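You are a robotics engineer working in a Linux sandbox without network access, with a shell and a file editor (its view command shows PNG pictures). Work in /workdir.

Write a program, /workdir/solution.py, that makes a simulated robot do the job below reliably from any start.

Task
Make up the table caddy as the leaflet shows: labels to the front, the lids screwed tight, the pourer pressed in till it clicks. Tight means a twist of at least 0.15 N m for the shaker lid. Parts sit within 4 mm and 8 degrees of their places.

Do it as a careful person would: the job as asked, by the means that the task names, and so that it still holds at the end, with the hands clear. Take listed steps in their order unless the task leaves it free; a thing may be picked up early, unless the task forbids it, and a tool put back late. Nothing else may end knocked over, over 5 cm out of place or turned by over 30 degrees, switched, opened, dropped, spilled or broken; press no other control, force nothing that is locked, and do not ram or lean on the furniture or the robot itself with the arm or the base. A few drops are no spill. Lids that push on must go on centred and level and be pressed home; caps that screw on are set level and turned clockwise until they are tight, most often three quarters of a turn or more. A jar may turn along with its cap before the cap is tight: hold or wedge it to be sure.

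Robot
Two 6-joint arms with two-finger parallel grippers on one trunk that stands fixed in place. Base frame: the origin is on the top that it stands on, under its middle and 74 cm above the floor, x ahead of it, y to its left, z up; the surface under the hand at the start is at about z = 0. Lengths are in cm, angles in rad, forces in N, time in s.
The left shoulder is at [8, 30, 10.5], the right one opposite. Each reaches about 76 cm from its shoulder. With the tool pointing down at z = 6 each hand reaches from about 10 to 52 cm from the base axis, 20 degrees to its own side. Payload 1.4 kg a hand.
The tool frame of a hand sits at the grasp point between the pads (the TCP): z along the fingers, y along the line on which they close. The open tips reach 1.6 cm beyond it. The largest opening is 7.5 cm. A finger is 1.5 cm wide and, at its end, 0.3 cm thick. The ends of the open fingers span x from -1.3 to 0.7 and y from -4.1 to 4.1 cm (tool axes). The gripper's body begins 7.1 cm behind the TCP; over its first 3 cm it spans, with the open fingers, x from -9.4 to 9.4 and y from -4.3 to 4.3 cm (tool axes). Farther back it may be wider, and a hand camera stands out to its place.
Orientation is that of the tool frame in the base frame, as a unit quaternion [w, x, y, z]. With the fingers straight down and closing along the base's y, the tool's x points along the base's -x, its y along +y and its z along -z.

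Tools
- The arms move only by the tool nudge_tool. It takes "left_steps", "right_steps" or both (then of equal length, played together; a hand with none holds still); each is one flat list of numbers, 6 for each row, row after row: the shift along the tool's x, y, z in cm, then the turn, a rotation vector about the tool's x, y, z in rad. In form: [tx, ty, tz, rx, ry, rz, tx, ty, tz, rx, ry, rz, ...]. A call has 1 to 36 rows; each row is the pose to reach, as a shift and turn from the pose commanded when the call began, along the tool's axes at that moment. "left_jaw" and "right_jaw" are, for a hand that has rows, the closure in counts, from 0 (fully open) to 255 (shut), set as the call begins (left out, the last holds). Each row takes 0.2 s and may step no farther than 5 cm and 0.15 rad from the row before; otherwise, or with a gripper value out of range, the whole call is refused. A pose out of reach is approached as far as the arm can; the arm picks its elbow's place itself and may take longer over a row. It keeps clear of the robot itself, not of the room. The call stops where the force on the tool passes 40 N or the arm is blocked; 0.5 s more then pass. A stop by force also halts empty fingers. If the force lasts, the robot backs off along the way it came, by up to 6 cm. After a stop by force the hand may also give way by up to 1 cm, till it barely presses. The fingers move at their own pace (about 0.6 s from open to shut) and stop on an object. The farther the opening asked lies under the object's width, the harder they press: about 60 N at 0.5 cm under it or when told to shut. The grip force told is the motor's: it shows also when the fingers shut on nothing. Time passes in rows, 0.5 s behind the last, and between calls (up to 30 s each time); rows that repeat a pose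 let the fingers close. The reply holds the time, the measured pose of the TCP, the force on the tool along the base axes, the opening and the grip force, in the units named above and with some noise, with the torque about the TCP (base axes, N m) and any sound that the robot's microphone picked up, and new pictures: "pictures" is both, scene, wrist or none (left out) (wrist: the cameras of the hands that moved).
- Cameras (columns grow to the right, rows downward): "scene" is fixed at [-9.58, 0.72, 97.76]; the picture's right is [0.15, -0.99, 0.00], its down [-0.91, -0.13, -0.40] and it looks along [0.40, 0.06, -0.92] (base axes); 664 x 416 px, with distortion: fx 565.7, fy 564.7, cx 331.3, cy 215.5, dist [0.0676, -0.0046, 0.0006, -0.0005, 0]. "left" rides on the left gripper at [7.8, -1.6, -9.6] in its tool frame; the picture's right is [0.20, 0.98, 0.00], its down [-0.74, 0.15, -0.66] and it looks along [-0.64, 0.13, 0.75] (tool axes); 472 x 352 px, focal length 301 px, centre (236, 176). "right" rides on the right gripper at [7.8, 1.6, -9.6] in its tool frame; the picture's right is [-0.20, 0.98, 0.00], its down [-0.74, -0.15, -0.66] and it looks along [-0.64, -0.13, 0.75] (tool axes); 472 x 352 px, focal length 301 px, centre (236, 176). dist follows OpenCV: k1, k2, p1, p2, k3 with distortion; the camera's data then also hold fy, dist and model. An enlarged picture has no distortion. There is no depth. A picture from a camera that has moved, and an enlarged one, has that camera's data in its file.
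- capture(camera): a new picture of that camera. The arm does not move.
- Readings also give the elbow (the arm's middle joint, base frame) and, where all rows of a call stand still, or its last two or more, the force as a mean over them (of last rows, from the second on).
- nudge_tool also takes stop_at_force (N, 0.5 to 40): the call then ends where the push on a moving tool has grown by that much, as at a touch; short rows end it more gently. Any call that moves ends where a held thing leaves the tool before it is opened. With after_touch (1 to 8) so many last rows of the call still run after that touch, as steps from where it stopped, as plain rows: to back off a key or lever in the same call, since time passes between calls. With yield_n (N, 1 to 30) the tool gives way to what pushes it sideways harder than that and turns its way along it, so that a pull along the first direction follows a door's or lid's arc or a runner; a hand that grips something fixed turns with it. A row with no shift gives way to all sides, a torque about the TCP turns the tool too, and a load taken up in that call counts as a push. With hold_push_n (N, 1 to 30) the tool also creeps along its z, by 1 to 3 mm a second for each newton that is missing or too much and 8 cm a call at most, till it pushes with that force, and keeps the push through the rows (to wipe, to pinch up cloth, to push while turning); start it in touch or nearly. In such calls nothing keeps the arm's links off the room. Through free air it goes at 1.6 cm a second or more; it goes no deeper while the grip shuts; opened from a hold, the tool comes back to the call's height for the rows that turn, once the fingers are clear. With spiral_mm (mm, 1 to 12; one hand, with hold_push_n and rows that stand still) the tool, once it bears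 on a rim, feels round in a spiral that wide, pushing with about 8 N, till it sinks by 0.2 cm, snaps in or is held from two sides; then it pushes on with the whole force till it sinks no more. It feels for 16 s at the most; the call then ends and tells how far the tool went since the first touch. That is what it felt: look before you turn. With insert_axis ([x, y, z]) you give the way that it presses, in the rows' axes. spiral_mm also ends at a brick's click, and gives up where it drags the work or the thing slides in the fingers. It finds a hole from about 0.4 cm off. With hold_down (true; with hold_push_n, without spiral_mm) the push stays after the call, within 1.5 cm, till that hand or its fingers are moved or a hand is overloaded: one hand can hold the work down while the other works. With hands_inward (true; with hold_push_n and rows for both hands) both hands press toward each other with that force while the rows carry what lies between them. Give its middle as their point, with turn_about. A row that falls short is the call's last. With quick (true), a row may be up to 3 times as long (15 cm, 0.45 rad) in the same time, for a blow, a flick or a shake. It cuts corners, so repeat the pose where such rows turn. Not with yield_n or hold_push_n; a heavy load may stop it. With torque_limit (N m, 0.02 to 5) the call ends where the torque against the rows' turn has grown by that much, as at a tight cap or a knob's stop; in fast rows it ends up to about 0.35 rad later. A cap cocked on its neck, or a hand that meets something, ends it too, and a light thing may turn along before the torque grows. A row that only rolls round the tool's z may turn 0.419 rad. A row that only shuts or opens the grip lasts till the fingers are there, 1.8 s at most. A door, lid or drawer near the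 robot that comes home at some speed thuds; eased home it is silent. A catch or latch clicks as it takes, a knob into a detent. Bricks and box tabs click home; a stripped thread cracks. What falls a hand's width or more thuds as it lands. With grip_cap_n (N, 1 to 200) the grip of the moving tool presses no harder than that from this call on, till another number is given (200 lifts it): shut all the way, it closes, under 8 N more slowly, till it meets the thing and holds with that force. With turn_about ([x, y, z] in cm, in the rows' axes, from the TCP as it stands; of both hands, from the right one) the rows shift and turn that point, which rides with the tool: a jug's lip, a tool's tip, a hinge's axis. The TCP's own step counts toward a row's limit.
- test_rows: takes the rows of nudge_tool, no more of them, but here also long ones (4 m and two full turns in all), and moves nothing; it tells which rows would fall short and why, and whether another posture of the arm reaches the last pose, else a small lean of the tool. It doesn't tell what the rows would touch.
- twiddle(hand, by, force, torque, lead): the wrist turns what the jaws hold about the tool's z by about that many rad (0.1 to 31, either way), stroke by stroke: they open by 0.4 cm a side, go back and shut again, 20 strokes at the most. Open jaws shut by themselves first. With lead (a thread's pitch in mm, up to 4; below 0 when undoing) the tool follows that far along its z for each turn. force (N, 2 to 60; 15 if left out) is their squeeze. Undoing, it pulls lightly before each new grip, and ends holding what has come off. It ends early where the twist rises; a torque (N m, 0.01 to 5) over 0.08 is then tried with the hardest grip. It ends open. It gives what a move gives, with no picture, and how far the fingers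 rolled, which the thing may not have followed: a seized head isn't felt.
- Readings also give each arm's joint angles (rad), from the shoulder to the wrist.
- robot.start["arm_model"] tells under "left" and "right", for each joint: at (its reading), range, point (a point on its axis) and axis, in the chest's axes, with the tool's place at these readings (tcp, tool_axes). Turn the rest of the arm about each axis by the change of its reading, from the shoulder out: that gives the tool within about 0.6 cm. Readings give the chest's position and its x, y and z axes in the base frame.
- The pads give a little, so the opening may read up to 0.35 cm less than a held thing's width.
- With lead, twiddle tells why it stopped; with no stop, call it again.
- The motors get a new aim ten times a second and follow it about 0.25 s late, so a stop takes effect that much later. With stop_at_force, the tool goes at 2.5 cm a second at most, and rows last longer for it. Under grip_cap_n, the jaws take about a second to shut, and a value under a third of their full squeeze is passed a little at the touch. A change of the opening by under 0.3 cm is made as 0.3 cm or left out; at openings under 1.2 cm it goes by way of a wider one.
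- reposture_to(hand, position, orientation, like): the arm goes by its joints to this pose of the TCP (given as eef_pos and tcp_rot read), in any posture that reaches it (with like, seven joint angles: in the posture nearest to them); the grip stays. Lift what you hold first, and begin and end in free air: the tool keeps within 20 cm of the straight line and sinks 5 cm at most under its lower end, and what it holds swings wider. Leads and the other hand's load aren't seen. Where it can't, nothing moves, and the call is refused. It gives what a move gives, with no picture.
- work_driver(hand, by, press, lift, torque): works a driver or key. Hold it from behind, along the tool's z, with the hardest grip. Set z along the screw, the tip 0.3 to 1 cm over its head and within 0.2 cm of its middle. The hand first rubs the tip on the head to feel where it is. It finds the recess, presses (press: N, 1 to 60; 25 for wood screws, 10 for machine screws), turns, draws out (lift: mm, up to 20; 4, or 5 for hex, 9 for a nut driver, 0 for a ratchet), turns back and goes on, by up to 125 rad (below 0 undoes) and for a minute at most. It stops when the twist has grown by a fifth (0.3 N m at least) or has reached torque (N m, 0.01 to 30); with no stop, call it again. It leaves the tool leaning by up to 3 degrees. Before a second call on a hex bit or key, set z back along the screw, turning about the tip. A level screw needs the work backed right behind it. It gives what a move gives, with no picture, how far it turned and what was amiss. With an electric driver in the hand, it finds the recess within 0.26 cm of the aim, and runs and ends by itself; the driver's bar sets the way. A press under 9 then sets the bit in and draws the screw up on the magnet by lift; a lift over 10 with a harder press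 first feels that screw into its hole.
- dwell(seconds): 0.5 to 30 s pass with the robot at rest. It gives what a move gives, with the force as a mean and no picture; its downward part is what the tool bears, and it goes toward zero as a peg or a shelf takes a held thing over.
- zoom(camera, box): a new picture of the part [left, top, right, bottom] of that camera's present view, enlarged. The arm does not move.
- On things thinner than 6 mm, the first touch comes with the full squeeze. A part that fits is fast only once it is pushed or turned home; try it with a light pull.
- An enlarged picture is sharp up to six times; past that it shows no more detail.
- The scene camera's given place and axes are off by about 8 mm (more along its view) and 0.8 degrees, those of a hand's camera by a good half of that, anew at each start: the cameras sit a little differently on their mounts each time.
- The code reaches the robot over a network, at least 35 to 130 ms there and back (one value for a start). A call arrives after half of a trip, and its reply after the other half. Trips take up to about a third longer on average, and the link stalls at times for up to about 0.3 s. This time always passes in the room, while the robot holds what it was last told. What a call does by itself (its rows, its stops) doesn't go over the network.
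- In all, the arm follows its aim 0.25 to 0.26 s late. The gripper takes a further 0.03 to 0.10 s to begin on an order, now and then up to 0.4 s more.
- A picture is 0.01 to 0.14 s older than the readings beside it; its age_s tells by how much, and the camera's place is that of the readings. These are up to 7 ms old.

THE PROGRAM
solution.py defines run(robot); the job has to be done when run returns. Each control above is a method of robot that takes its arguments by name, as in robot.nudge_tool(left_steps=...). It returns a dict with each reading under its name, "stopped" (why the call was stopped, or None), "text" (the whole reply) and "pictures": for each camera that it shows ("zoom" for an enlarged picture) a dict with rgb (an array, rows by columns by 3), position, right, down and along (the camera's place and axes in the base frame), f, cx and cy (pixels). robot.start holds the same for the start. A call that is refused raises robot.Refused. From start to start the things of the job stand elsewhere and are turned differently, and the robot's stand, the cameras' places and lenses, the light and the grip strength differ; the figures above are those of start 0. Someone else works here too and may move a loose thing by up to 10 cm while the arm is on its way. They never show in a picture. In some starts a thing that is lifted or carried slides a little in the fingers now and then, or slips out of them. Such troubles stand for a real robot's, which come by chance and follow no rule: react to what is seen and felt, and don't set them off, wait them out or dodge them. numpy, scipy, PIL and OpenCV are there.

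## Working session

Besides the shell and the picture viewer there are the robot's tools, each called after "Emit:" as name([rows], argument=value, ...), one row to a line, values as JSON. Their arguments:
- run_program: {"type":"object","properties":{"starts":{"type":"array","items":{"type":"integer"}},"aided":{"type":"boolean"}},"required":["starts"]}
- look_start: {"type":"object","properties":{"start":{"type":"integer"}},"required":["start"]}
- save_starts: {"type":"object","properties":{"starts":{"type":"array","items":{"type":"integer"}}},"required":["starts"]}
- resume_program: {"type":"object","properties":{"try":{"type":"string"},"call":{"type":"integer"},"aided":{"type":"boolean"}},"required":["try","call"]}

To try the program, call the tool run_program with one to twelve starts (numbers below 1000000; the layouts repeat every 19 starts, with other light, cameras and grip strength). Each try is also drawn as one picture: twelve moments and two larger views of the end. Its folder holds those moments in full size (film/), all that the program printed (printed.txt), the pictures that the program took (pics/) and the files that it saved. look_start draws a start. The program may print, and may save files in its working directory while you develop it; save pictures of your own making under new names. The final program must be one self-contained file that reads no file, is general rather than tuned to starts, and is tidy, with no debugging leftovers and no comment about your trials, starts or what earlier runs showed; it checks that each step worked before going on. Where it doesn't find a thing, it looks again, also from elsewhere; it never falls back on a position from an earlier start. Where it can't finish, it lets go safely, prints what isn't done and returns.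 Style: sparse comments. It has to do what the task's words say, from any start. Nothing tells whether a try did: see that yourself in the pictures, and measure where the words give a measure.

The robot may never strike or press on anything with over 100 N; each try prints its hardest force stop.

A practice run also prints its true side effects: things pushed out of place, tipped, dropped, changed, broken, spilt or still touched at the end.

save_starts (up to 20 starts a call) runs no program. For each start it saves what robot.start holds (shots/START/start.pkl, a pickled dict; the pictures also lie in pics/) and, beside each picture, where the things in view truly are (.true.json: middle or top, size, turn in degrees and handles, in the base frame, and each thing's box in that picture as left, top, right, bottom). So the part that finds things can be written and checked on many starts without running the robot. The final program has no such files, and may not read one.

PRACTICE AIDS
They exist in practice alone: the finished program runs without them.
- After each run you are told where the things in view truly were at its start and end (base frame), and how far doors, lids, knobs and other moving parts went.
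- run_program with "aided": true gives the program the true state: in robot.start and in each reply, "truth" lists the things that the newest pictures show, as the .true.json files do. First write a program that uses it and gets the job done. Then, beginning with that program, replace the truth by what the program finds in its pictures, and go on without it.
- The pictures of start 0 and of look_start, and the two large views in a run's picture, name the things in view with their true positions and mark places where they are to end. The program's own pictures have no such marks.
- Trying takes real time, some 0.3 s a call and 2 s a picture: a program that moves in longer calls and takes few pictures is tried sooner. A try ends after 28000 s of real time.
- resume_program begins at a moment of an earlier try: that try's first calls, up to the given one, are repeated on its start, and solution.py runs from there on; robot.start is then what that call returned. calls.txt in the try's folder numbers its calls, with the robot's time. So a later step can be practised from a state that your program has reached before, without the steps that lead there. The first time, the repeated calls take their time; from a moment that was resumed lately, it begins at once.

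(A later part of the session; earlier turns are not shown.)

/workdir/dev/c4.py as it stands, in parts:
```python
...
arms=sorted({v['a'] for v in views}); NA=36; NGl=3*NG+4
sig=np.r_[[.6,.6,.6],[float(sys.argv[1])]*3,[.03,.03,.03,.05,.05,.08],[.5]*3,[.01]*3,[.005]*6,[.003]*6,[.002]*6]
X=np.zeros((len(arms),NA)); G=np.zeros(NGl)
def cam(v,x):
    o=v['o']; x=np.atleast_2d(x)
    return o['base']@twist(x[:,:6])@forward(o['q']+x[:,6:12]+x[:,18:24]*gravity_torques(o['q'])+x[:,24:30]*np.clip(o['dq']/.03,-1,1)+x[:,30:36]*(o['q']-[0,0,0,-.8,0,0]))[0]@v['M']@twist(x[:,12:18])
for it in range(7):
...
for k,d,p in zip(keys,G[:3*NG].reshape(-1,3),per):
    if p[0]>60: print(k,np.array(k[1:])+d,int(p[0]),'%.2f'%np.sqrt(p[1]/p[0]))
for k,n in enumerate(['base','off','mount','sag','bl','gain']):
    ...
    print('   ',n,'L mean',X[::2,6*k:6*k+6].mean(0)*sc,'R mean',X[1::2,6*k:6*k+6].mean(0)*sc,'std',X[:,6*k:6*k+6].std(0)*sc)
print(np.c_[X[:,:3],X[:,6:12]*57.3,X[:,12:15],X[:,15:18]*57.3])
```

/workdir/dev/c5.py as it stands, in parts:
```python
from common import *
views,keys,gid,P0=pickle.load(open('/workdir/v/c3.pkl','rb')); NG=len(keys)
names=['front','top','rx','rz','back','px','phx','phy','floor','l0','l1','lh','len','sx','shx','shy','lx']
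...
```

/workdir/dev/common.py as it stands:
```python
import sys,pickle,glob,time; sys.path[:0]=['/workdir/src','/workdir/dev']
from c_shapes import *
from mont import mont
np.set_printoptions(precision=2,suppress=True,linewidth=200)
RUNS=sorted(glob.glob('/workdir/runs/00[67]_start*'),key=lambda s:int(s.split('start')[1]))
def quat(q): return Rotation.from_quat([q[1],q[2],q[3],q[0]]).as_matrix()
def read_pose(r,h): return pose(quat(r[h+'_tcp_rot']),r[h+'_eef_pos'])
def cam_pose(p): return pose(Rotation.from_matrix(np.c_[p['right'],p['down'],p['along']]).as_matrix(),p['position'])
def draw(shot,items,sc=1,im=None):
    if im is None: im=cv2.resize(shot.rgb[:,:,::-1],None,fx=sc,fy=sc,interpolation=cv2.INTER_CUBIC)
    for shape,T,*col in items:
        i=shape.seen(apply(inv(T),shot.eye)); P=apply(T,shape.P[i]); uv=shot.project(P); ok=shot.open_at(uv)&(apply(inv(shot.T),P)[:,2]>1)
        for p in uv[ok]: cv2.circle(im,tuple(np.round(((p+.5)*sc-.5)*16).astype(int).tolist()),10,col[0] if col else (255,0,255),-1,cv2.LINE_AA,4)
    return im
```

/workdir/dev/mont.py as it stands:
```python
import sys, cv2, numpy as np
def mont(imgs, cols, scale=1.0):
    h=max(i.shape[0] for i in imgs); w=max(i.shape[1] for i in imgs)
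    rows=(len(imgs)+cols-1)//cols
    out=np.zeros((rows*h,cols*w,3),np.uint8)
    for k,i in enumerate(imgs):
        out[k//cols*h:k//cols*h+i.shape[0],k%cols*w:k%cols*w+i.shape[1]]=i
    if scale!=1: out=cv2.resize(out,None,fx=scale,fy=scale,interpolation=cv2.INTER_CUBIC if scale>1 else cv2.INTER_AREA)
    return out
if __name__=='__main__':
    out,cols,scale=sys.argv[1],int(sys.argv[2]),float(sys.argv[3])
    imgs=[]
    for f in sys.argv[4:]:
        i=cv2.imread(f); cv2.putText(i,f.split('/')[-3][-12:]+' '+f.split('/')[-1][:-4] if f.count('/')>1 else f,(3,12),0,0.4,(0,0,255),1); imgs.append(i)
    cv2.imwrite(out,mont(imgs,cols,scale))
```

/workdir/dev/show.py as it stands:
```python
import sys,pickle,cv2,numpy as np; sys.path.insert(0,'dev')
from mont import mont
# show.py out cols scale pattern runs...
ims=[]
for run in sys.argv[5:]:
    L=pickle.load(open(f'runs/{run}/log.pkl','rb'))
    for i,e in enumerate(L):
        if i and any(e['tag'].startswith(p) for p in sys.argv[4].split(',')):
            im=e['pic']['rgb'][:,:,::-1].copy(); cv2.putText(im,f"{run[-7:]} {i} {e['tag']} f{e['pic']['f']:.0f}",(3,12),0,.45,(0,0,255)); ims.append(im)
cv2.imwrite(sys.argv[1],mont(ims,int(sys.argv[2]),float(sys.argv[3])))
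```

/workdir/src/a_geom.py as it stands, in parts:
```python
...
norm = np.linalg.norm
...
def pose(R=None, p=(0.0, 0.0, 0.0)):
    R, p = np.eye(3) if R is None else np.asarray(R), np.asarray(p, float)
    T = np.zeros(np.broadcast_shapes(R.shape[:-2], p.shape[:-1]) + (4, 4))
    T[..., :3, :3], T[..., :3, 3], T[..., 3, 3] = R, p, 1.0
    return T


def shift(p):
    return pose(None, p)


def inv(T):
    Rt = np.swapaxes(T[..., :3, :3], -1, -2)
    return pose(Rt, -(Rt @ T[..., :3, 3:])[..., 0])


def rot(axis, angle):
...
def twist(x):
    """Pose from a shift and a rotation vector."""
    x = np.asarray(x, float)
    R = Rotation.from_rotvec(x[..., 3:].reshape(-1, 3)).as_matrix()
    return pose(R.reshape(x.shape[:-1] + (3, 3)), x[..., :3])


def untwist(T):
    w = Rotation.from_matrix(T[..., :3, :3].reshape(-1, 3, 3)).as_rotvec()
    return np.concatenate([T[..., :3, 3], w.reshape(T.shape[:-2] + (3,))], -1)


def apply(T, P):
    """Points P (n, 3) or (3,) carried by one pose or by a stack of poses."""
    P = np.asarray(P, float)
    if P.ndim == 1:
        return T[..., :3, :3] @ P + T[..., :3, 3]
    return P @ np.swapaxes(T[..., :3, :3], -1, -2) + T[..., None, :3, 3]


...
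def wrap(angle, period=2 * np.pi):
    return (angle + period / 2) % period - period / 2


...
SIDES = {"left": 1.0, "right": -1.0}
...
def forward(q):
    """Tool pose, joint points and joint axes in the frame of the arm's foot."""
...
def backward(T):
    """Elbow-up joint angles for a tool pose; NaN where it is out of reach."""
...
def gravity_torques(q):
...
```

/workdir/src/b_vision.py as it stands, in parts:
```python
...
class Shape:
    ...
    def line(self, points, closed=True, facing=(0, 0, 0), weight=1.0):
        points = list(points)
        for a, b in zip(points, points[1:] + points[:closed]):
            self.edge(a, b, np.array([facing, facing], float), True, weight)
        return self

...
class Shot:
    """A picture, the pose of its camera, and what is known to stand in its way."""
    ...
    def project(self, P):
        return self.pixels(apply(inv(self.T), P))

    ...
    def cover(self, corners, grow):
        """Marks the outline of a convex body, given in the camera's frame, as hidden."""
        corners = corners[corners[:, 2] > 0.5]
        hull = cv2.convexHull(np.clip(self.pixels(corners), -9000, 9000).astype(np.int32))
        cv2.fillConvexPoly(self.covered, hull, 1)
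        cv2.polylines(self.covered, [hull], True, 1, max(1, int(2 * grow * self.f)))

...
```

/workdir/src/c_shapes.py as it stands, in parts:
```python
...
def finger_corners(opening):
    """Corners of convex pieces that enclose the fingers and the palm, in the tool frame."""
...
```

```bash
cd /workdir && python - <<'EOF'
s=open('dev/c4.py').read()
s=s.replace("sig=np.r_[[.6,.6,.6],[float(sys.argv[1])]*3,[.03,.03,.03,.05,.05,.08],[.5]*3,[.01]*3,[.005]*6,[.003]*6,[.002]*6]","sig=np.r_[[float(sys.argv[3])]*3,[float(sys.argv[1])]*3,[.01,.01,.012,.03,.03,.05],[.25,.35,.6],[.006,.004,.004],[1e-4,.001,.002,.006,.02,.02],[.003]*6,[1e-5]*6]; home=backward(inv(shift([6,30,0]))@pose(np.diag([-1.,1,-1]),[39.7,29.7,12]))")
s=s.replace("return o['base']@twist","return o['base']@shift(forward(home)[0][:3,3]-forward(home+x[:,6:12])[0][:,:3,3])@twist")
s=s[:s.index("print(np.c_[X[:,:3]")]
s=s.replace("if p[0]>60:","if p[0]>800:")
open('dev/c4.py','w').write(s)
EOF
export OMP_NUM_THREADS=1 OPENBLAS_NUM_THREADS=1; python dev/c4.py 0.00001 0.01 0.05;  python dev/c4.py 0.005 0.01 0.3 | grep -v '^('
python - <<'EOF'
import sys; sys.path.insert(0,'dev')
from common import *
L=pickle.load(open('runs/007_start3/log.pkl','rb'))
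ims=[e['pic']['rgb'][:,:,::-1] for e in L[1:] if e['tag']=='cal'][2:6]
cv2.imwrite('v/a.png',mont(ims,2,1.5))
EOF
```

```text
0 9.864053781887973; 1 0.6819140274405181; 2 0.48007589978335125; 3 0.4793475998277999; 4 0.4184635706393287; 5 0.4055833338625181; 6 0.4022605979400051; 
intr [-0. -0. -0.  0.]
(0, -1.4, -2.43, 0.8) [-1.39 -2.48  0.84] 3007 0.57
(0, -1.4, -2.43, 3.0) [-1.35 -2.49  3.15] 7859 0.49
(0, -1.4, 2.43, 0.8) [-1.42  2.45  0.82] 2910 0.65
(0, -1.4, 2.43, 3.0) [-1.2   2.43  3.14] 7797 0.48
(0, -1.3, -15.5, 3.0) [ -1.26 -15.49   3.15] 2171 0.60
(0, -1.3, 15.5, 3.0) [-1.22 15.49  3.12] 2153 0.67
(0, 3.7, -15.5, 4.58) [  3.71 -15.49   4.68] 910 0.62
(0, 3.7, 15.5, 4.58) [ 3.71 15.48  4.63] 913 0.53
(1, -5.0, 0.0, 0.0) [-5.18 -0.02  0.1 ] 9074 0.44
(1, -5.0, 0.0, 0.9) [-5.19  0.04  1.12] 6758 0.80
(1, -5.0, 0.0, 2.6) [-5.2   0.01  2.77] 7132 0.86
(1, -5.0, 0.0, 3.0) [-5.13  0.11  3.18] 11293 0.66
(1, -3.83, 0.0, 3.0) [-4.04 -0.06  3.22] 7514 0.43
(1, 1.03, 0.0, 0.8) [ 0.89 -0.    0.79] 5551 0.43
(1, 1.03, 0.0, 3.0) [0.92 0.   3.05] 8082 0.34
(1, 2.4, 0.0, 3.0) [ 2.2  -0.03  3.13] 12177 0.36
(1, 2.4, 0.0, 4.58) [2.3  0.01 4.64] 12449 0.38
(1, 3.47, 0.0, 4.58) [ 3.23 -0.01  4.69] 879 0.36
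(1, 4.05, 0.0, 4.58) [ 3.94 -0.    4.62] 871 0.53
(1, 5.0, 0.0, 4.58) [ 4.86 -0.    4.62] 11974 0.39
(2, -5.0, -2.63, 1.75) [-5.21 -2.63  1.7 ] 1693 0.70
(2, -5.0, 2.63, 1.75) [-5.22  2.6   1.76] 1670 0.69
    base L mean [ 0.01  0.   -0.01  0.   -0.    0.  ] R mean [ 0.01 -0.   -0.   -0.   -0.   -0.  ] std [0.02 0.03 0.02 0.   0.   0.  ]
    off L mean [ 0.08  0.34 -0.08  0.08 -0.2   0.29] R mean [ 0.07  0.22  0.    0.83 -0.31  0.38] std [0.37 0.25 0.34 1.46 1.26 2.61]
    mount L mean [-0.03  0.06 -0.01 -0.1   0.    0.02] R mean [ 0.06  0.04 -0.17  0.1   0.03  0.  ] std [0.23 0.29 0.64 0.32 0.18 0.15]
    sag L mean [0.   0.04 0.04 0.24 0.69 0.47] R mean [0.   0.04 0.04 0.25 0.69 0.2 ] std [0.   0.01 0.03 0.12 0.19 0.7 ]
    bl L mean [-0.12 -0.    0.   -0.02 -0.01 -0.03] R mean [-0.12 -0.   -0.   -0.01 -0.02 -0.04] std [0.03 0.03 0.03 0.04 0.03 0.03]
    gain L mean [ 0. -0.  0. -0. -0. -0.] R mean [ 0. -0.  0.  0. -0. -0.] std [0. 0. 0. 0. 0. 0.]
0 9.864053781887973; 1 0.6670273758375014; 2 0.4407065023068471; 3 0.4386853275005453; 4 0.38722966915944385; 5 0.3701038677173433; 6 0.36921792577613355; 
intr [-0.  0. -0.  0.]
    base L mean [ 0.14  0.01 -0.2   0.08 -0.39  0.02] R mean [ 0.12 -0.01 -0.12 -0.07 -0.26  0.01] std [0.08 0.07 0.15 0.17 0.24 0.06]
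    off L mean [ 0.04  0.33 -0.13  0.12 -0.23  0.34] R mean [ 0.07  0.16 -0.07  0.85 -0.3   0.38] std [0.3  0.27 0.32 1.5  1.27 2.65]
    mount L mean [-0.03  0.07 -0.02 -0.09 -0.    0.  ] R mean [ 0.06  0.04 -0.18  0.09  0.03  0.01] std [0.23 0.3  0.64 0.32 0.17 0.15]
    sag L mean [0.   0.04 0.04 0.22 0.67 0.43] R mean [0.   0.04 0.05 0.23 0.62 0.25] std [0.   0.02 0.03 0.12 0.2  0.52]
    bl L mean [-0.12 -0.    0.01 -0.01 -0.   -0.03] R mean [-0.12 -0.01 -0.   -0.01 -0.02 -0.03] std [0.03 0.03 0.03 0.03 0.03 0.03]
    gain L mean [ 0. -0. -0.  0. -0. -0.] R mean [ 0. -0. -0.  0. -0. -0.] std [0. 0. 0. 0. 0. 0.]
```

View /workdir/v/a.png

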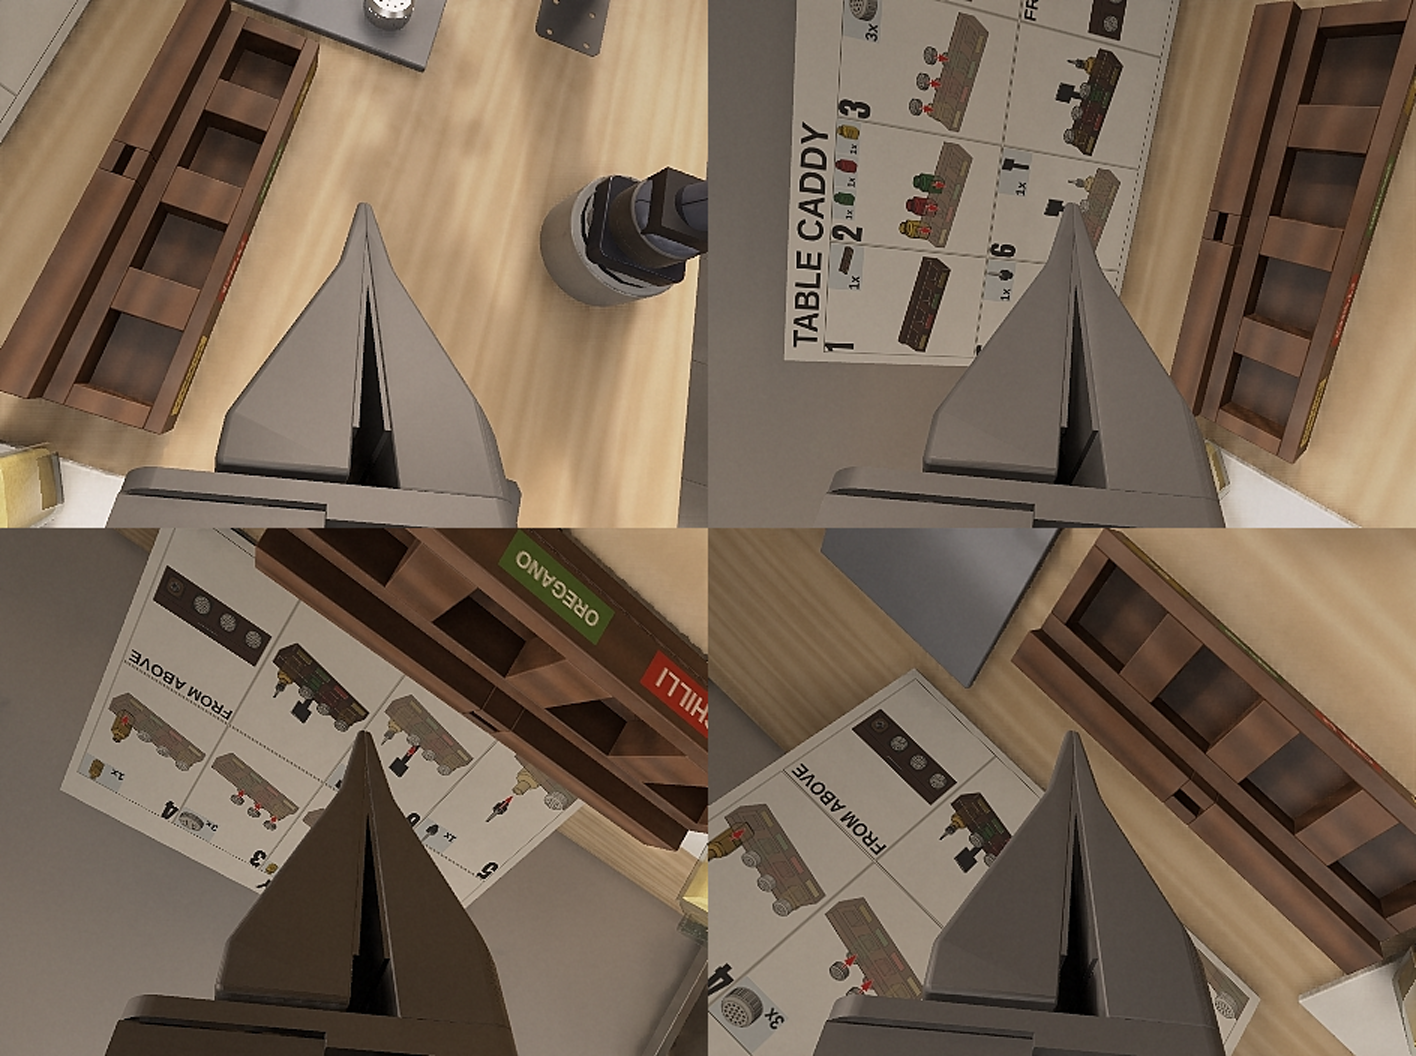

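```bash
cd /workdir && cat > dev/c6.py <<'EOF'
from common import *
views,keys,gid,P0=pickle.load(open('/workdir/v/c3.pkl','rb')); NG=len(keys)
arms=sorted({v['a'] for v in views}); NA=30; NGl=3*NG
sig=np.r_[[.06]*3,[float(sys.argv[1])]*3,[.007,.005,.007,.028,.025,.048],[.25,.32,.6],[.006,.004,.004],[1e-5,.0003,.0006,.002,.004,.008],[.0006]*6]
home=backward(inv(shift([6,30,0]))@pose(np.diag([-1.,1,-1]),[39.7,29.7,12]))
X=np.zeros((len(arms),NA)); G=np.zeros(NGl); mu=np.zeros(NA)
def cam(v,x):
    o=v['o']; x=np.atleast_2d(x)
    return o['base']@shift(forward(home)[0][:3,3]-forward(home+x[:,6:12])[0][:,:3,3])@twist(x[:,:6])@forward(o['q']+x[:,6:12]+x[:,18:24]*gravity_torques(o['q'])+x[:,24:30]*np.clip(o['dq']/float(sys.argv[2]),-1,1))[0]@v['M']@twist(x[:,12:18])
for it in range(7):
    n0=len(arms)*NA; N=n0+NGl+NA; H=np.zeros((N,N)); g=np.zeros(N); rs=[]; per=np.zeros((NG,2)); sl=[]
    for v in views:
        a=arms.index(v['a']); C=cam(v,mu+X[a]+np.r_[np.zeros((1,NA)),np.eye(NA)*1e-5]); P=P0[v['i']]+G.reshape(-1,3)[gid[v['i']]]
        Q=apply(inv(C)@v['o']['Tc'],P); uv=Q[...,:2]/Q[...,2:]*v['f']+v['c']; r=((uv-v['uv'])*v['n']).sum(-1)
        Ja=((r[1:]-r[0])/1e-5).T; r=r[0]; q=Q[0]; n=v['n']; gg=(v['f']/q[:,2:]*np.c_[n,-(n*q[:,:2]).sum(1)/q[:,2]])@C[0,:3,:3].T
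        Jg=np.zeros((len(r),NGl)); 
        for k in range(3): Jg[np.arange(len(r)),3*gid[v['i']]+k]=gg[:,k]
        w=1/(1+(r/(0.5 if it>2 else 50))**2)/0.4**2/8; J=np.c_[Ja,Jg,Ja]; ix=np.r_[a*NA+np.arange(NA),n0+np.arange(NGl+NA)]
        gs=gg@C[0,:3,:3]; Js=np.c_[gs,np.cross(q,gs)]; Hs=Js.T@(Js*w[:,None])+np.diag(1/np.r_[[.015]*3,[.0007]*3]**2); B=J.T@(Js*w[:,None]); K=B@np.linalg.inv(Hs)
        H[np.ix_(ix,ix)]+=J.T@(J*w[:,None])-K@B.T; g[ix]+=J.T@(w*r)-K@(Js.T@(w*r)); rs.append(r); np.add.at(per,gid[v['i']],np.c_[np.ones(len(r)),np.minimum(r*r,4)])
    pl=np.tile(1/.1**2,(NG,3))
    for k,key in enumerate(keys):
        if key[0]==1 and key[1]==-5 and key[3]==0: pl[k]=1/.01**2
    pr=np.r_[np.tile(1/sig**2,len(arms)),pl.ravel(),1/np.r_[[.2]*3,[1e-6]*15,[.01]*12]**2]; x=np.r_[X.ravel(),G,mu]; x=x-np.linalg.solve(H+np.diag(pr),g+pr*x); X=x[:n0].reshape(-1,NA); G=x[n0:-NA]; mu=x[-NA:]
    rs=np.concatenate(rs)
print('mad',np.median(np.abs(rs))*1.48); print('mu',mu[:3],mu[18:]*1000)
if len(sys.argv)>3:
  for k,d,p in zip(keys,G.reshape(-1,3),per):
    if p[0]>250: print(k,np.array(k[1:])+d,int(p[0]),'%.2f'%np.sqrt(p[1]/p[0]))
print('std/sig',X.std(0)/sig); print('mean/sig',X.mean(0)/sig)
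pickle.dump({a:mu+x for a,x in zip(arms,X)},open('/workdir/v/c6.pkl','wb'))
EOF
export OMP_NUM_THREADS=1 OPENBLAS_NUM_THREADS=1; python dev/c6.py 0.0003 0.1; python dev/c6.py 0.0003 0.003; python dev/c6.py 0.0003 0.02 v
```

```text
mad 0.41977801010678095
mu [ 0.2   0.01 -0.07] [ 0.    0.75  0.71  4.35 12.47 16.94 -2.1  -0.18  0.05 -0.07 -0.16 -0.59]
std/sig [0.45 0.58 0.52 0.43 0.4  0.09 0.9  0.67 0.74 0.91 0.88 0.95 0.91 0.91 1.06 0.92 0.76 0.64 0.   0.51 0.49 0.62 0.62 0.28 0.82 0.52 0.52 0.48 0.5  0.48]
mean/sig [ 0.01  0.   -0.    0.11 -0.13  0.01  0.19  0.77 -0.09  0.28 -0.18  0.12  0.07  0.14 -0.16 -0.03  0.08  0.04  0.    0.    0.    0.    0.02  0.05 -0.   -0.    0.   -0.   -0.   -0.  ]
mad 0.40913905456539457
mu [ 0.2   0.01 -0.07] [ 0.    0.75  0.71  4.39 12.39 15.94 -1.98 -0.14  0.01 -0.11 -0.17 -0.53]
std/sig [0.45 0.64 0.47 0.41 0.39 0.1  0.9  0.65 0.72 0.91 0.88 0.95 0.91 0.92 1.07 0.92 0.76 0.66 0.   0.53 0.48 0.61 0.63 0.29 0.65 0.53 0.57 0.5  0.53 0.5 ]
mean/sig [ 0.01  0.   -0.    0.09 -0.13  0.01  0.17  0.73 -0.07  0.28 -0.18  0.13  0.06  0.14 -0.16 -0.02  0.08  0.04  0.    0.    0.    0.    0.02  0.05 -0.   -0.    0.   -0.   -0.   -0.  ]
mad 0.409739498136626
mu [ 0.2   0.01 -0.07] [ 0.    0.75  0.71  4.35 12.41 16.01 -2.   -0.14  0.02 -0.13 -0.17 -0.56]
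(0, -1.4, -2.43, 0.8) [-1.4  -2.47  0.74] 3007 0.57
(0, -1.4, -2.43, 3.0) [-1.38 -2.47  3.06] 7859 0.50
(0, -1.4, 2.43, 0.8) [-1.41  2.47  0.73] 2910 0.65
(0, -1.4, 2.43, 3.0) [-1.34  2.44  3.05] 7797 0.48
(0, -1.3, -15.5, 3.0) [ -1.29 -15.48   3.06] 2171 0.61
(0, -1.3, 15.5, 3.0) [-1.28 15.5   3.02] 2153 0.67
(0, 3.7, -15.5, 4.58) [  3.7  -15.47   4.58] 910 0.62
(0, 3.7, 15.5, 4.58) [ 3.7  15.49  4.54] 913 0.53
(0, 3.76, -1.08, 4.58) [ 3.76 -1.11  4.59] 290 0.48
(0, 3.76, 1.08, 4.58) [3.76 1.09 4.58] 296 0.45
(1, -5.0, 0.0, 0.0) [-5. -0. -0.] 9074 0.46
(1, -5.0, 0.0, 0.9) [-5.01  0.01  1.02] 6758 0.80
(1, -5.0, 0.0, 2.6) [-5.02  0.01  2.68] 7132 0.87
(1, -5.0, 0.0, 3.0) [-4.95  0.03  3.08] 11293 0.66
(1, -3.83, 0.0, 0.8) [-3.88 -0.    0.81] 493 0.67
(1, -3.83, 0.0, 3.0) [-3.86 -0.02  3.12] 7514 0.45
(1, 1.03, 0.0, 0.8) [ 1.07 -0.    0.7 ] 5551 0.44
(1, 1.03, 0.0, 3.0) [ 1.1  -0.    2.96] 8082 0.36
(1, 2.4, 0.0, 3.0) [ 2.38 -0.01  3.03] 12177 0.38
(1, 2.4, 0.0, 4.58) [ 2.48 -0.    4.54] 12449 0.39
(1, 3.47, 0.0, 4.58) [ 3.41 -0.    4.59] 879 0.37
(1, 4.05, 0.0, 4.58) [ 4.11 -0.    4.52] 871 0.54
(1, 5.0, 0.0, 4.58) [ 5.04 -0.    4.53] 11974 0.41
(2, -5.0, -15.5, 1.5) [ -4.97 -15.47   1.5 ] 599 0.61
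(2, -5.0, -2.63, 1.75) [-5.03 -2.62  1.73] 1693 0.70
(2, -5.0, 2.63, 1.75) [-5.04  2.62  1.75] 1670 0.70
(2, -5.0, 15.5, 1.5) [-4.97 15.46  1.51] 575 0.54
(2, 2.4, -15.5, 3.79) [  2.46 -15.45   3.79] 450 0.59
(2, 2.4, 15.5, 3.79) [ 2.49 15.47  3.79] 443 0.54
std/sig [0.44 0.62 0.47 0.42 0.39 0.1  0.9  0.65 0.72 0.91 0.88 0.95 0.91 0.92 1.07 0.92 0.76 0.65 0.   0.52 0.47 0.61 0.63 0.29 0.67 0.51 0.55 0.5  0.52 0.49]
mean/sig [ 0.01  0.   -0.    0.09 -0.13  0.01  0.18  0.74 -0.08  0.29 -0.18  0.12  0.06  0.14 -0.16 -0.02  0.08  0.04  0.    0.    0.    0.    0.02  0.05 -0.   -0.    0.   -0.   -0.   -0.  ]
```

```bash
cd /workdir
python dev/show.py v/a.png 5 0.62 "zoom table,zoom oil" 007_start0 007_start3 006_start18 007_start12 && python -c "
import cv2; print(cv2.imread('v/a.png').shape)"
```

```text
(1091, 1463, 3)
```

View /workdir/v/a.png

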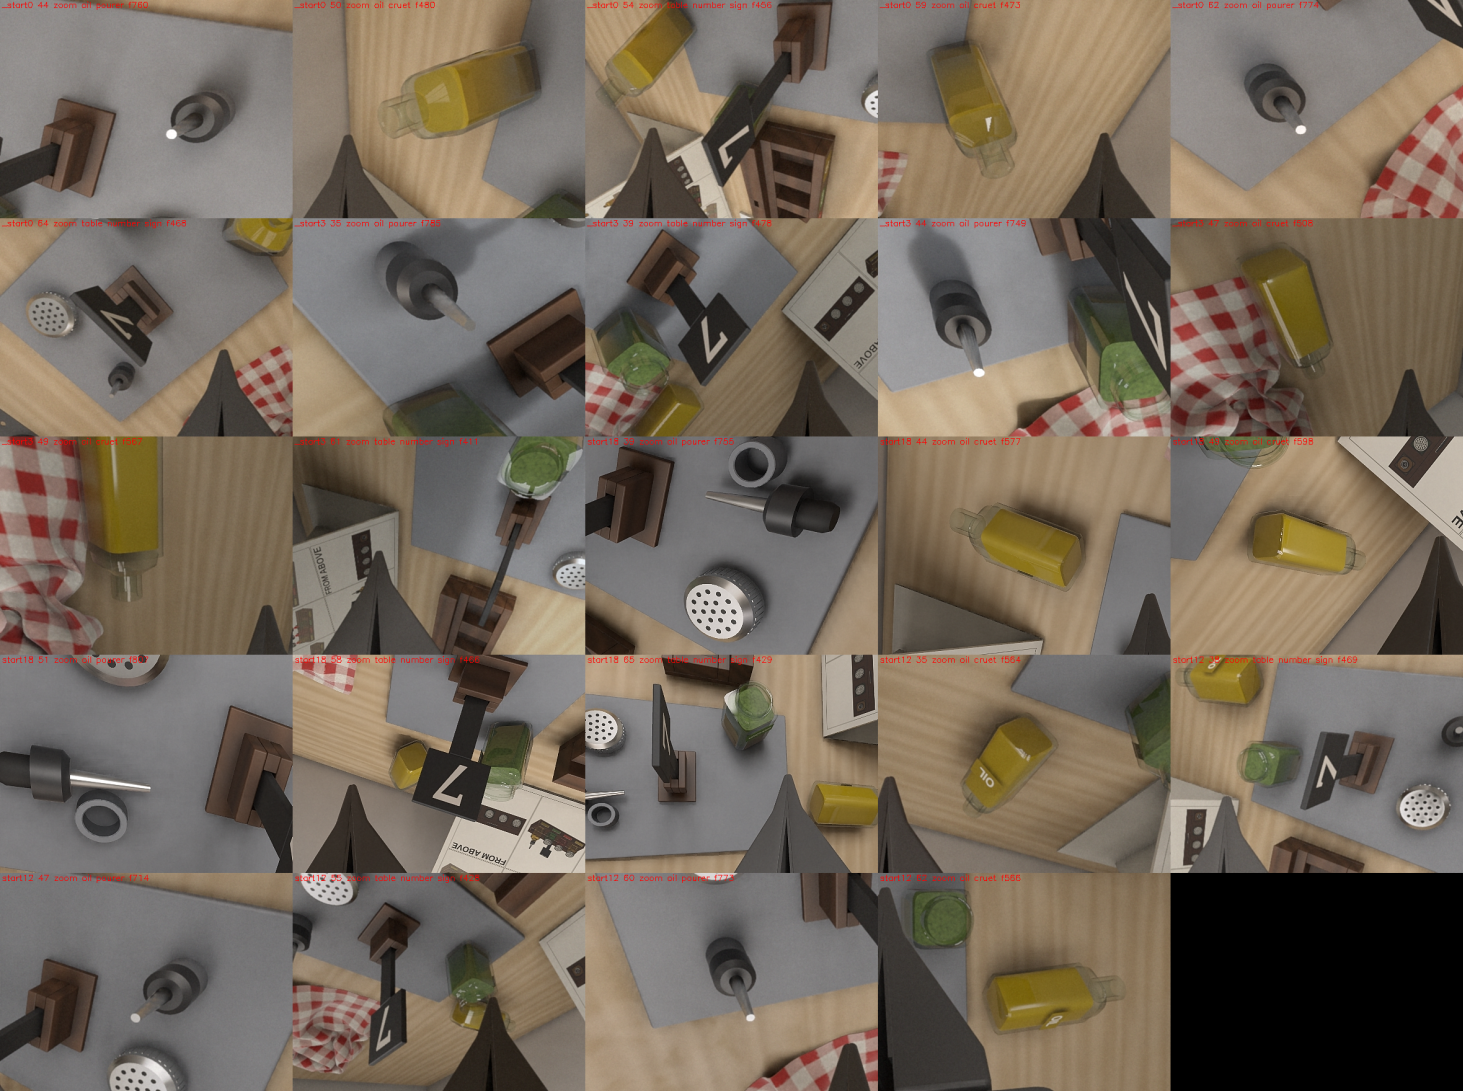

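```bash
cd /workdir && cat > dev/c7.py <<'EOF'
from common import *
E=[];W=[];G=[];F=[];J=[]
for run in RUNS:
    L=pickle.load(open(run+'/log.pkl','rb'))
    for h in SIDES:
        e1=[]
        for e in L[1:]:
            if e.get('h')!=h or e['tag'].startswith(('zoom','finger')): continue
            q=backward(inv(shift([6,30*SIDES[h],0]))@read_pose(e['r'],h)); e1.append(q-e['path'][-1]); W.append(e['path'][-1]-e['path'][-2]); G.append(gravity_torques(q)); F.append(np.r_[e['r'][h+'_force'],e['r'][h+'_wrist_torque']])
        E+=e1
        if run[-1] in '03': print(run[-7:],h,np.degrees(np.mean(np.array(e1)*np.sign(W[-len(e1):]),0)),np.degrees(np.mean(e1,0)))
E,W,G,F=map(np.array,(E,W,G,F))
for j in range(6):
    A=np.c_[np.sign(W[:,j]),G[:,j],np.ones(len(E))]; c=np.linalg.lstsq(A,E[:,j],rcond=None)[0]; print(j,np.degrees(c),'std',np.degrees(E[:,j].std()).round(3),'res',np.degrees((E[:,j]-A@c).std()).round(3),'max',np.degrees(np.abs(E[:,j]).max()).round(2))
print(F.std(0),np.abs(F).max(0))
print(L[5]['r'].keys()); print(L[5]['pic'].keys()); print({k:v for k,v in L[5]['r'].items() if k not in('pictures','truth')})
EOF
python dev/c7.py; head -c 1500 runs/007_start3/calls.txt
```

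```text
_start0 left [-0.23 -0.25 -0.26 -0.25 -0.31 -0.21] [-0.04 -0.01 -0.09  0.09  0.01 -0.01]
_start0 right [-0.17 -0.25 -0.33 -0.33 -0.31 -0.24] [ 0.06 -0.15  0.13 -0.08 -0.04  0.06]
_start3 left [-0.12 -0.22 -0.16 -0.14 -0.34 -0.28] [ 0.06 -0.13  0.11 -0.15 -0.12  0.01]
_start3 right [-0.22 -0.21 -0.41 -0.32 -0.28 -0.24] [-0.03 -0.17  0.2  -0.24  0.1   0.08]
start10 left [-0.13 -0.33 -0.27 -0.13 -0.3  -0.27] [-0.08 -0.1   0.05 -0.07  0.05  0.11]
start10 right [-0.12 -0.21 -0.3  -0.35 -0.3  -0.39] [-0.01 -0.05 -0.06  0.1  -0.04 -0.07]
start13 left [-0.18 -0.17 -0.31 -0.26 -0.31 -0.17] [-0.14 -0.07  0.04  0.04  0.02  0.17]
start13 right [-0.14 -0.28 -0.01 -0.19 -0.35 -0.31] [ 0.11  0.04 -0.13  0.    0.09 -0.05]
0 [-0.16  0.   -0.02] std 0.303 res 0.257 max 1.32
1 [-0.25  0.   -0.02] std 0.391 res 0.303 max 1.54
2 [-0.27 -0.03  0.22] std 0.511 res 0.438 max 2.1
3 [-0.24  0.03  0.01] std 0.471 res 0.403 max 1.79
4 [-0.29  0.08  0.01] std 0.369 res 0.216 max 1.23
5 [-0.24  0.28  0.02] std 0.423 res 0.346 max 1.4
[0.93 1.03 0.99 0.03 0.03 0.03] [5.6  4.7  3.7  0.09 0.08 0.13]
dict_keys(['stopped', 'time_s', 'left_eef_pos', 'left_tcp_rot', 'left_force', 'left_wrist_torque', 'left_opening', 'left_grip_force', 'left_joint angles', 'left_elbow', 'right_eef_pos', 'right_tcp_rot', 'right_force', 'right_wrist_torque', 'right_opening', 'right_grip_force', 'right_joint angles', 'right_elbow', "left joints allow a turn about the tool's z of", 'chest position', 'chest axes', 'truth', 'pictures'])
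dict_keys(['position', 'right', 'down', 'along', 'f', 'cx', 'cy', 'age_s', 'rgb'])
{'stopped': None, 'time_s': 27.9, 'left_eef_pos': [27.49, 9.34, 11.03], 'left_tcp_rot': [0.351, 0.178, 0.875, 0.282], 'left_force': [-0.6, 0.8, 0.8], 'left_wrist_torque': [0.0, 0.0, 0.01], 'left_opening': 0.0, 'left_grip_force': 39.9, 'left_joint angles': [1.161, 0.22, 0.0, 1.82, 1.189, 2.503, 0.801], 'left_elbow': [9.1, 22.9, 36.28], 'right_eef_pos': [19.14, -46.43, 30.15], 'right_tcp_rot': [0.327, 0.407, 0.838, -0.16], 'right_force': [0.0, 0.1, 0.6], 'right_wrist_torque': [0.01, 0.01, -0.04], 'right_opening': 0.0, 'right_grip_force': 40.1, 'right_joint angles': [-0.887, -0.496, 0.0, 1.562, 1.33, 1.587, 0.012], 'right_elbow': [-0.71, -21.8, 33.72], "left joints allow a turn about the tool's z of": [2.967, -1.222], 'chest position': [-0.01, 0.0, 10.5], 'chest axes': [[1.0, 0.0, 0.0], [0.0, 1.0, 0.0], [0.0, 0.0, 1.0]]}
1 1.1 s nudge_tool
2 2.3 s nudge_tool
3 3.5 s nudge_tool
4 4.6 s nudge_tool
5 7.4 s nudge_tool
6 8.5 s nudge_tool
7 9.7 s nudge_tool
8 10.8 s nudge_tool
9 12.0 s nudge_tool
10 14.7 s nudge_tool
11 14.8 s capture
12 17.2 s nudge_tool
13 19.8 s nudge_tool
14 19.8 s capture
15 22.0 s nudge_tool
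16 22.0 s capture
17 25.0 s nudge_tool
18 26.7 s nudge_tool
19 26.8 s capture
20 26.8 s zoom
21 28.2 s nudge_tool
22 28.3 s capture
23 30.2 s nudge_tool
24 30.3 s capture
25 31.9 s nudge_tool
26 31.9 s capture
27 34.4 s nudge_tool
28 34.5 s capture
29 37.0 s nudge_tool
30 37.1 s capture
31 39.6 s nudge_tool
32 39.7 s capture
33 39.7 s zoom
34 41.7 s nudge_tool
35 41.7 s capture
36 44.1 s nudge_tool
37 46.4 s nudge_tool
38 46.5 s capture
39 46.5 s zoom
40 49.5 s nudge_tool
41 49.5 s capture
42 53.1 s nudge_tool
43 53.1 s capture
44 55.9 s nudge_tool
45 56.0 s capture
46 57.1 s nudge_tool
47 57.1 s capture
48 59.5 s nudge_tool
49 59.5 s capture
50 59.6 s zoom
51 61.5 s nudge_tool
52 61.6 s capture
53 63.5 s nudge_tool
54 63.6 s capture
55 66.1 s nudge_tool
56 66.2 s capture
57 69.3 s nudge_tool
58 71.9 s nudge_tool
59 72.0 s capture
60 72.0 s zoom
61 74.3 s nudge_tool
62 79.3 s nudge_tool
63 79.3 s capture
64 79.4 s zoom
65 83.0 s nudge_tool
66 86.5 s nudge_tool
67 86.6 s capture
68 89.5 s nudge_tool
69 90.9 s nudge_tool
70 94.0 s nudge_tool
71 95.8 s nudge_tool
72 95.8 s capture
73 97.4 s nudge_tool
74 97.4 s capture
75 99.0 s nudge_tool
76 99.0 s capture
77 100.6 s nudge_tool
78 100.6 s c
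```

```bash
cd /workdir && cat > dev/data.py <<'EOF'
from common import *
CAL=pickle.load(open('/workdir/v/c6.pkl','rb'))
HOME=backward(inv(shift([6,30,0]))@pose(np.diag([-1.,1,-1]),[39.7,29.7,12]))
def load(run,tags=None):
    L=pickle.load(open(run+'/log.pkl','rb')); out=[]
    for h in SIDES:
        x=CAL[run,h]; base=shift([6,30*SIDES[h],0]); es=[(i,e) for i,e in enumerate(L) if i and e.get('h')==h]
        M=twist(np.mean([untwist(inv(read_pose(e['r'],h))@cam_pose(e['pic'])) for i,e in es if e['tag']=='cal'],0)); mount=M@twist(x[12:18])
        for i,e in es:
            if tags and not e['tag'].startswith(tags): continue
            q=backward(inv(base)@cam_pose(e['pic'])@inv(M)); way=np.clip((e['path'][-1]-e['path'][-2])/.02,-1,1)
            T=base@shift(forward(HOME)[0][:3,3]-forward(HOME+x[6:12])[0][:3,3])@twist(x[:6])@forward(q+x[6:12]+x[18:24]*gravity_torques(q)+x[24:30]*way)[0]
            s=Shot(e['pic'],T@mount); s.tag,s.i,s.h,s.mount,s.opening,s.run=e['tag'],i,h,mount,e['r'][h+'_opening'],run
            for p in finger_corners(s.opening): s.cover(apply(inv(mount),p),0.015)
            out.append(s)
    return L[0]['things'],out
def upright(t):
    return pose(rot(2,np.radians(t['yaw']+90)),[t['centre'][0],t['centre'][1],t['centre'][2]-t['size'][2]/2])
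def rectify(s,T,lo,hi,px=40):
    """Picture of the plane x=0 of frame T: columns along -y, rows along -z."""
    ys=np.arange(hi[0],lo[0],-1/px); zs=np.arange(hi[1],lo[1],-1/px); P=np.stack(np.broadcast_arrays(0,ys[None],zs[:,None]),-1).astype(float)
    uv=s.project(apply(T,P.reshape(-1,3))).reshape(P.shape[:2]+(2,)).astype(np.float32)
    return cv2.remap(s.rgb[:,:,::-1].copy(),uv[...,0],uv[...,1],cv2.INTER_CUBIC)
def ruler(im,lo,hi,px=40):
    for z in np.arange(np.ceil(lo[1]),hi[1]): r=int((hi[1]-z)*px); cv2.line(im,(0,r),(8,r),(0,0,255)); cv2.putText(im,str(int(z)),(9,r+4),0,.35,(0,0,255))
    for y in np.arange(np.ceil(lo[0]),hi[0]): c=int((hi[0]-y)*px); cv2.line(im,(c,0),(c,8),(0,0,255)); cv2.line(im,(c,im.shape[0]-8),(c,im.shape[0]),(0,0,255))
    return im
EOF
cat > dev/m1.py <<'EOF'
from data import *
name=sys.argv[1]; W,H=float(sys.argv[2]),float(sys.argv[3]); px=int(sys.argv[4]); out=[]
for run in RUNS:
    th,S=load(run,tuple('zoom '+n for n in name.split(',')))
    for s in S:
        t=[t for t in th if t['name']==s.tag[5:]][0]
        if t['tilt']>3: continue
        T=upright(t); d=s.eye-t['centre']; el=np.arcsin(d[2]/norm(d)); az=np.arctan2(-d[1],-d[0])
        out.append((el,ruler(rectify(s,pose(rot(2,az),T[:3,3]),(-W,-1),(W,H),px),(-W,-1),(W,H),px),wrap(az-np.radians(t['yaw']+90))))
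out.sort(key=lambda o:o[0]); print([(round(np.degrees(o[0])),round(np.degrees(o[2]))) for o in out[:10]])
cv2.imwrite('/workdir/v/a.png',mont([o[1] for o in out[:int(sys.argv[5])]],int(sys.argv[6])))
EOF
export OMP_NUM_THREADS=1 OPENBLAS_NUM_THREADS=1; python dev/m1.py cheese,chilli,oregano 4 10.5 44 8 4
```

```text
[(13, -19), (15, -159), (19, -114), (19, -70), (20, -92), (20, -102), (22, -139), (23, 123), (25, 170), (25, 151)]
```

View /workdir/v/a.png

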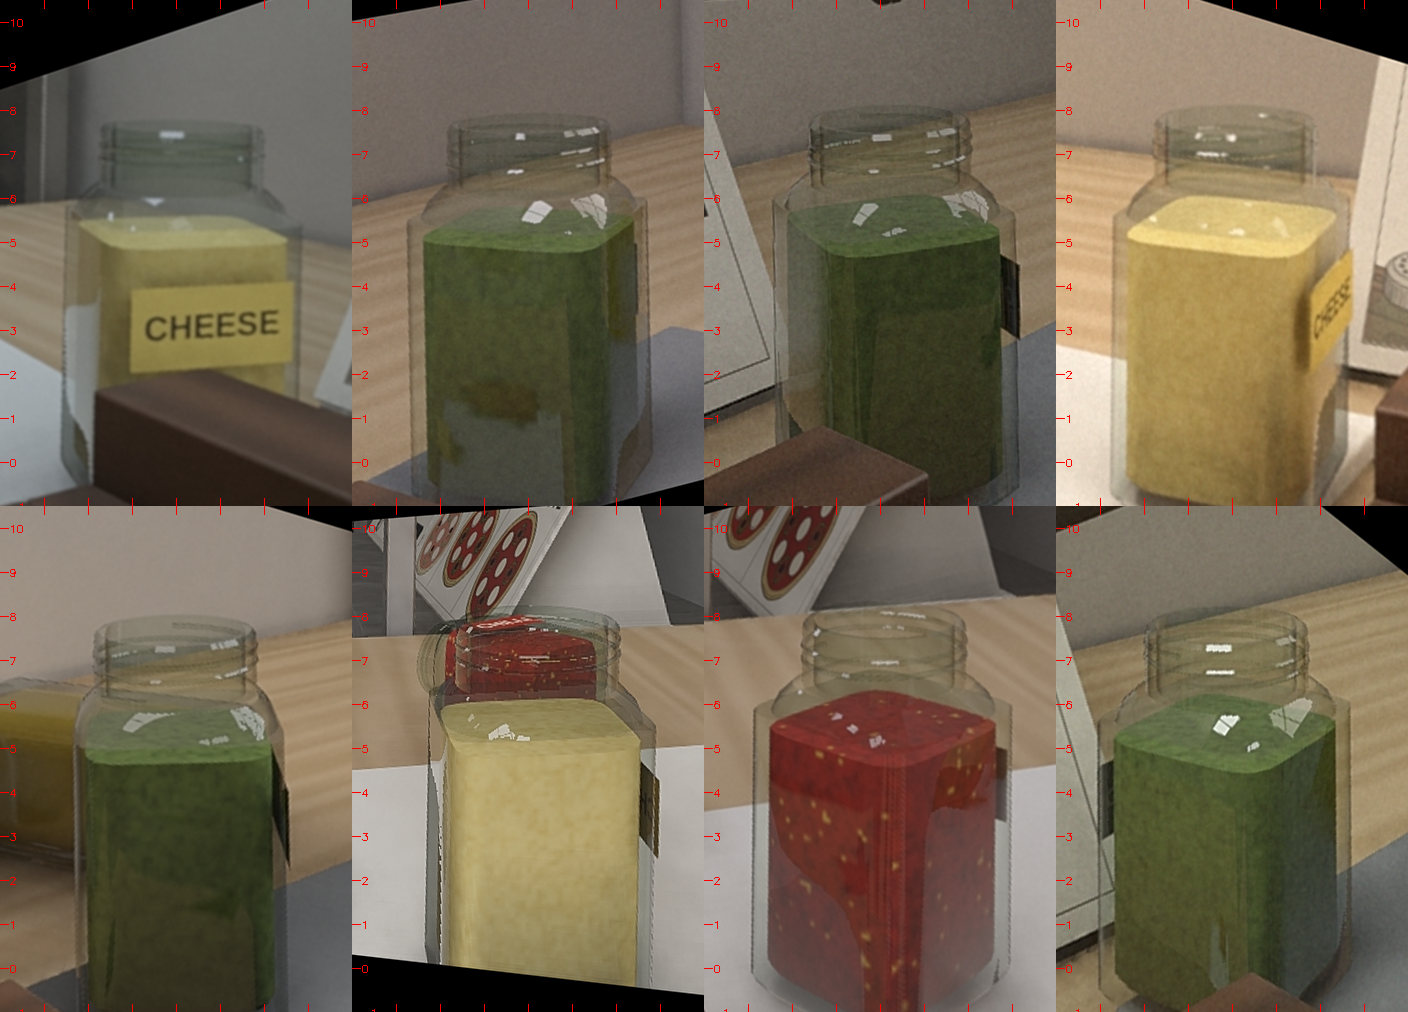

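```bash
cd /workdir && export OMP_NUM_THREADS=1 OPENBLAS_NUM_THREADS=1; python dev/m1.py "oil cruet" 4 14 34 5 5; cp v/a.png v/b1.png;  python dev/m1.py "oil pourer" 2.3 7.5 60 5 5; cp v/a.png v/b2.png; python dev/m1.py "shaker lid" 3 3.2 57 4 4; cp v/a.png v/b3.png; python - <<'EOF'
import cv2,numpy as np
I=[cv2.imread(f'/workdir/v/b{i}.png') for i in (1,2,3)]; w=max(i.shape[1] for i in I)
cv2.imwrite('/workdir/v/a.png',np.vstack([np.pad(i,((0,0),(0,w-i.shape[1]),(0,0))) for i in I]))
EOF
```

```text
[(14, 17), (31, 123), (46, 174), (49, -101), (49, 148), (49, -84), (51, -106), (57, 53), (62, -55), (65, -131)]
[(40, -96), (45, 52), (49, -67), (53, 90), (54, 9), (55, -43), (55, -82), (57, -100), (62, 61), (63, 19)]
[(16, -38), (20, 114), (21, 72), (22, -60), (22, 65), (24, 88), (24, 77), (26, 69), (26, 113), (28, 67)]
```

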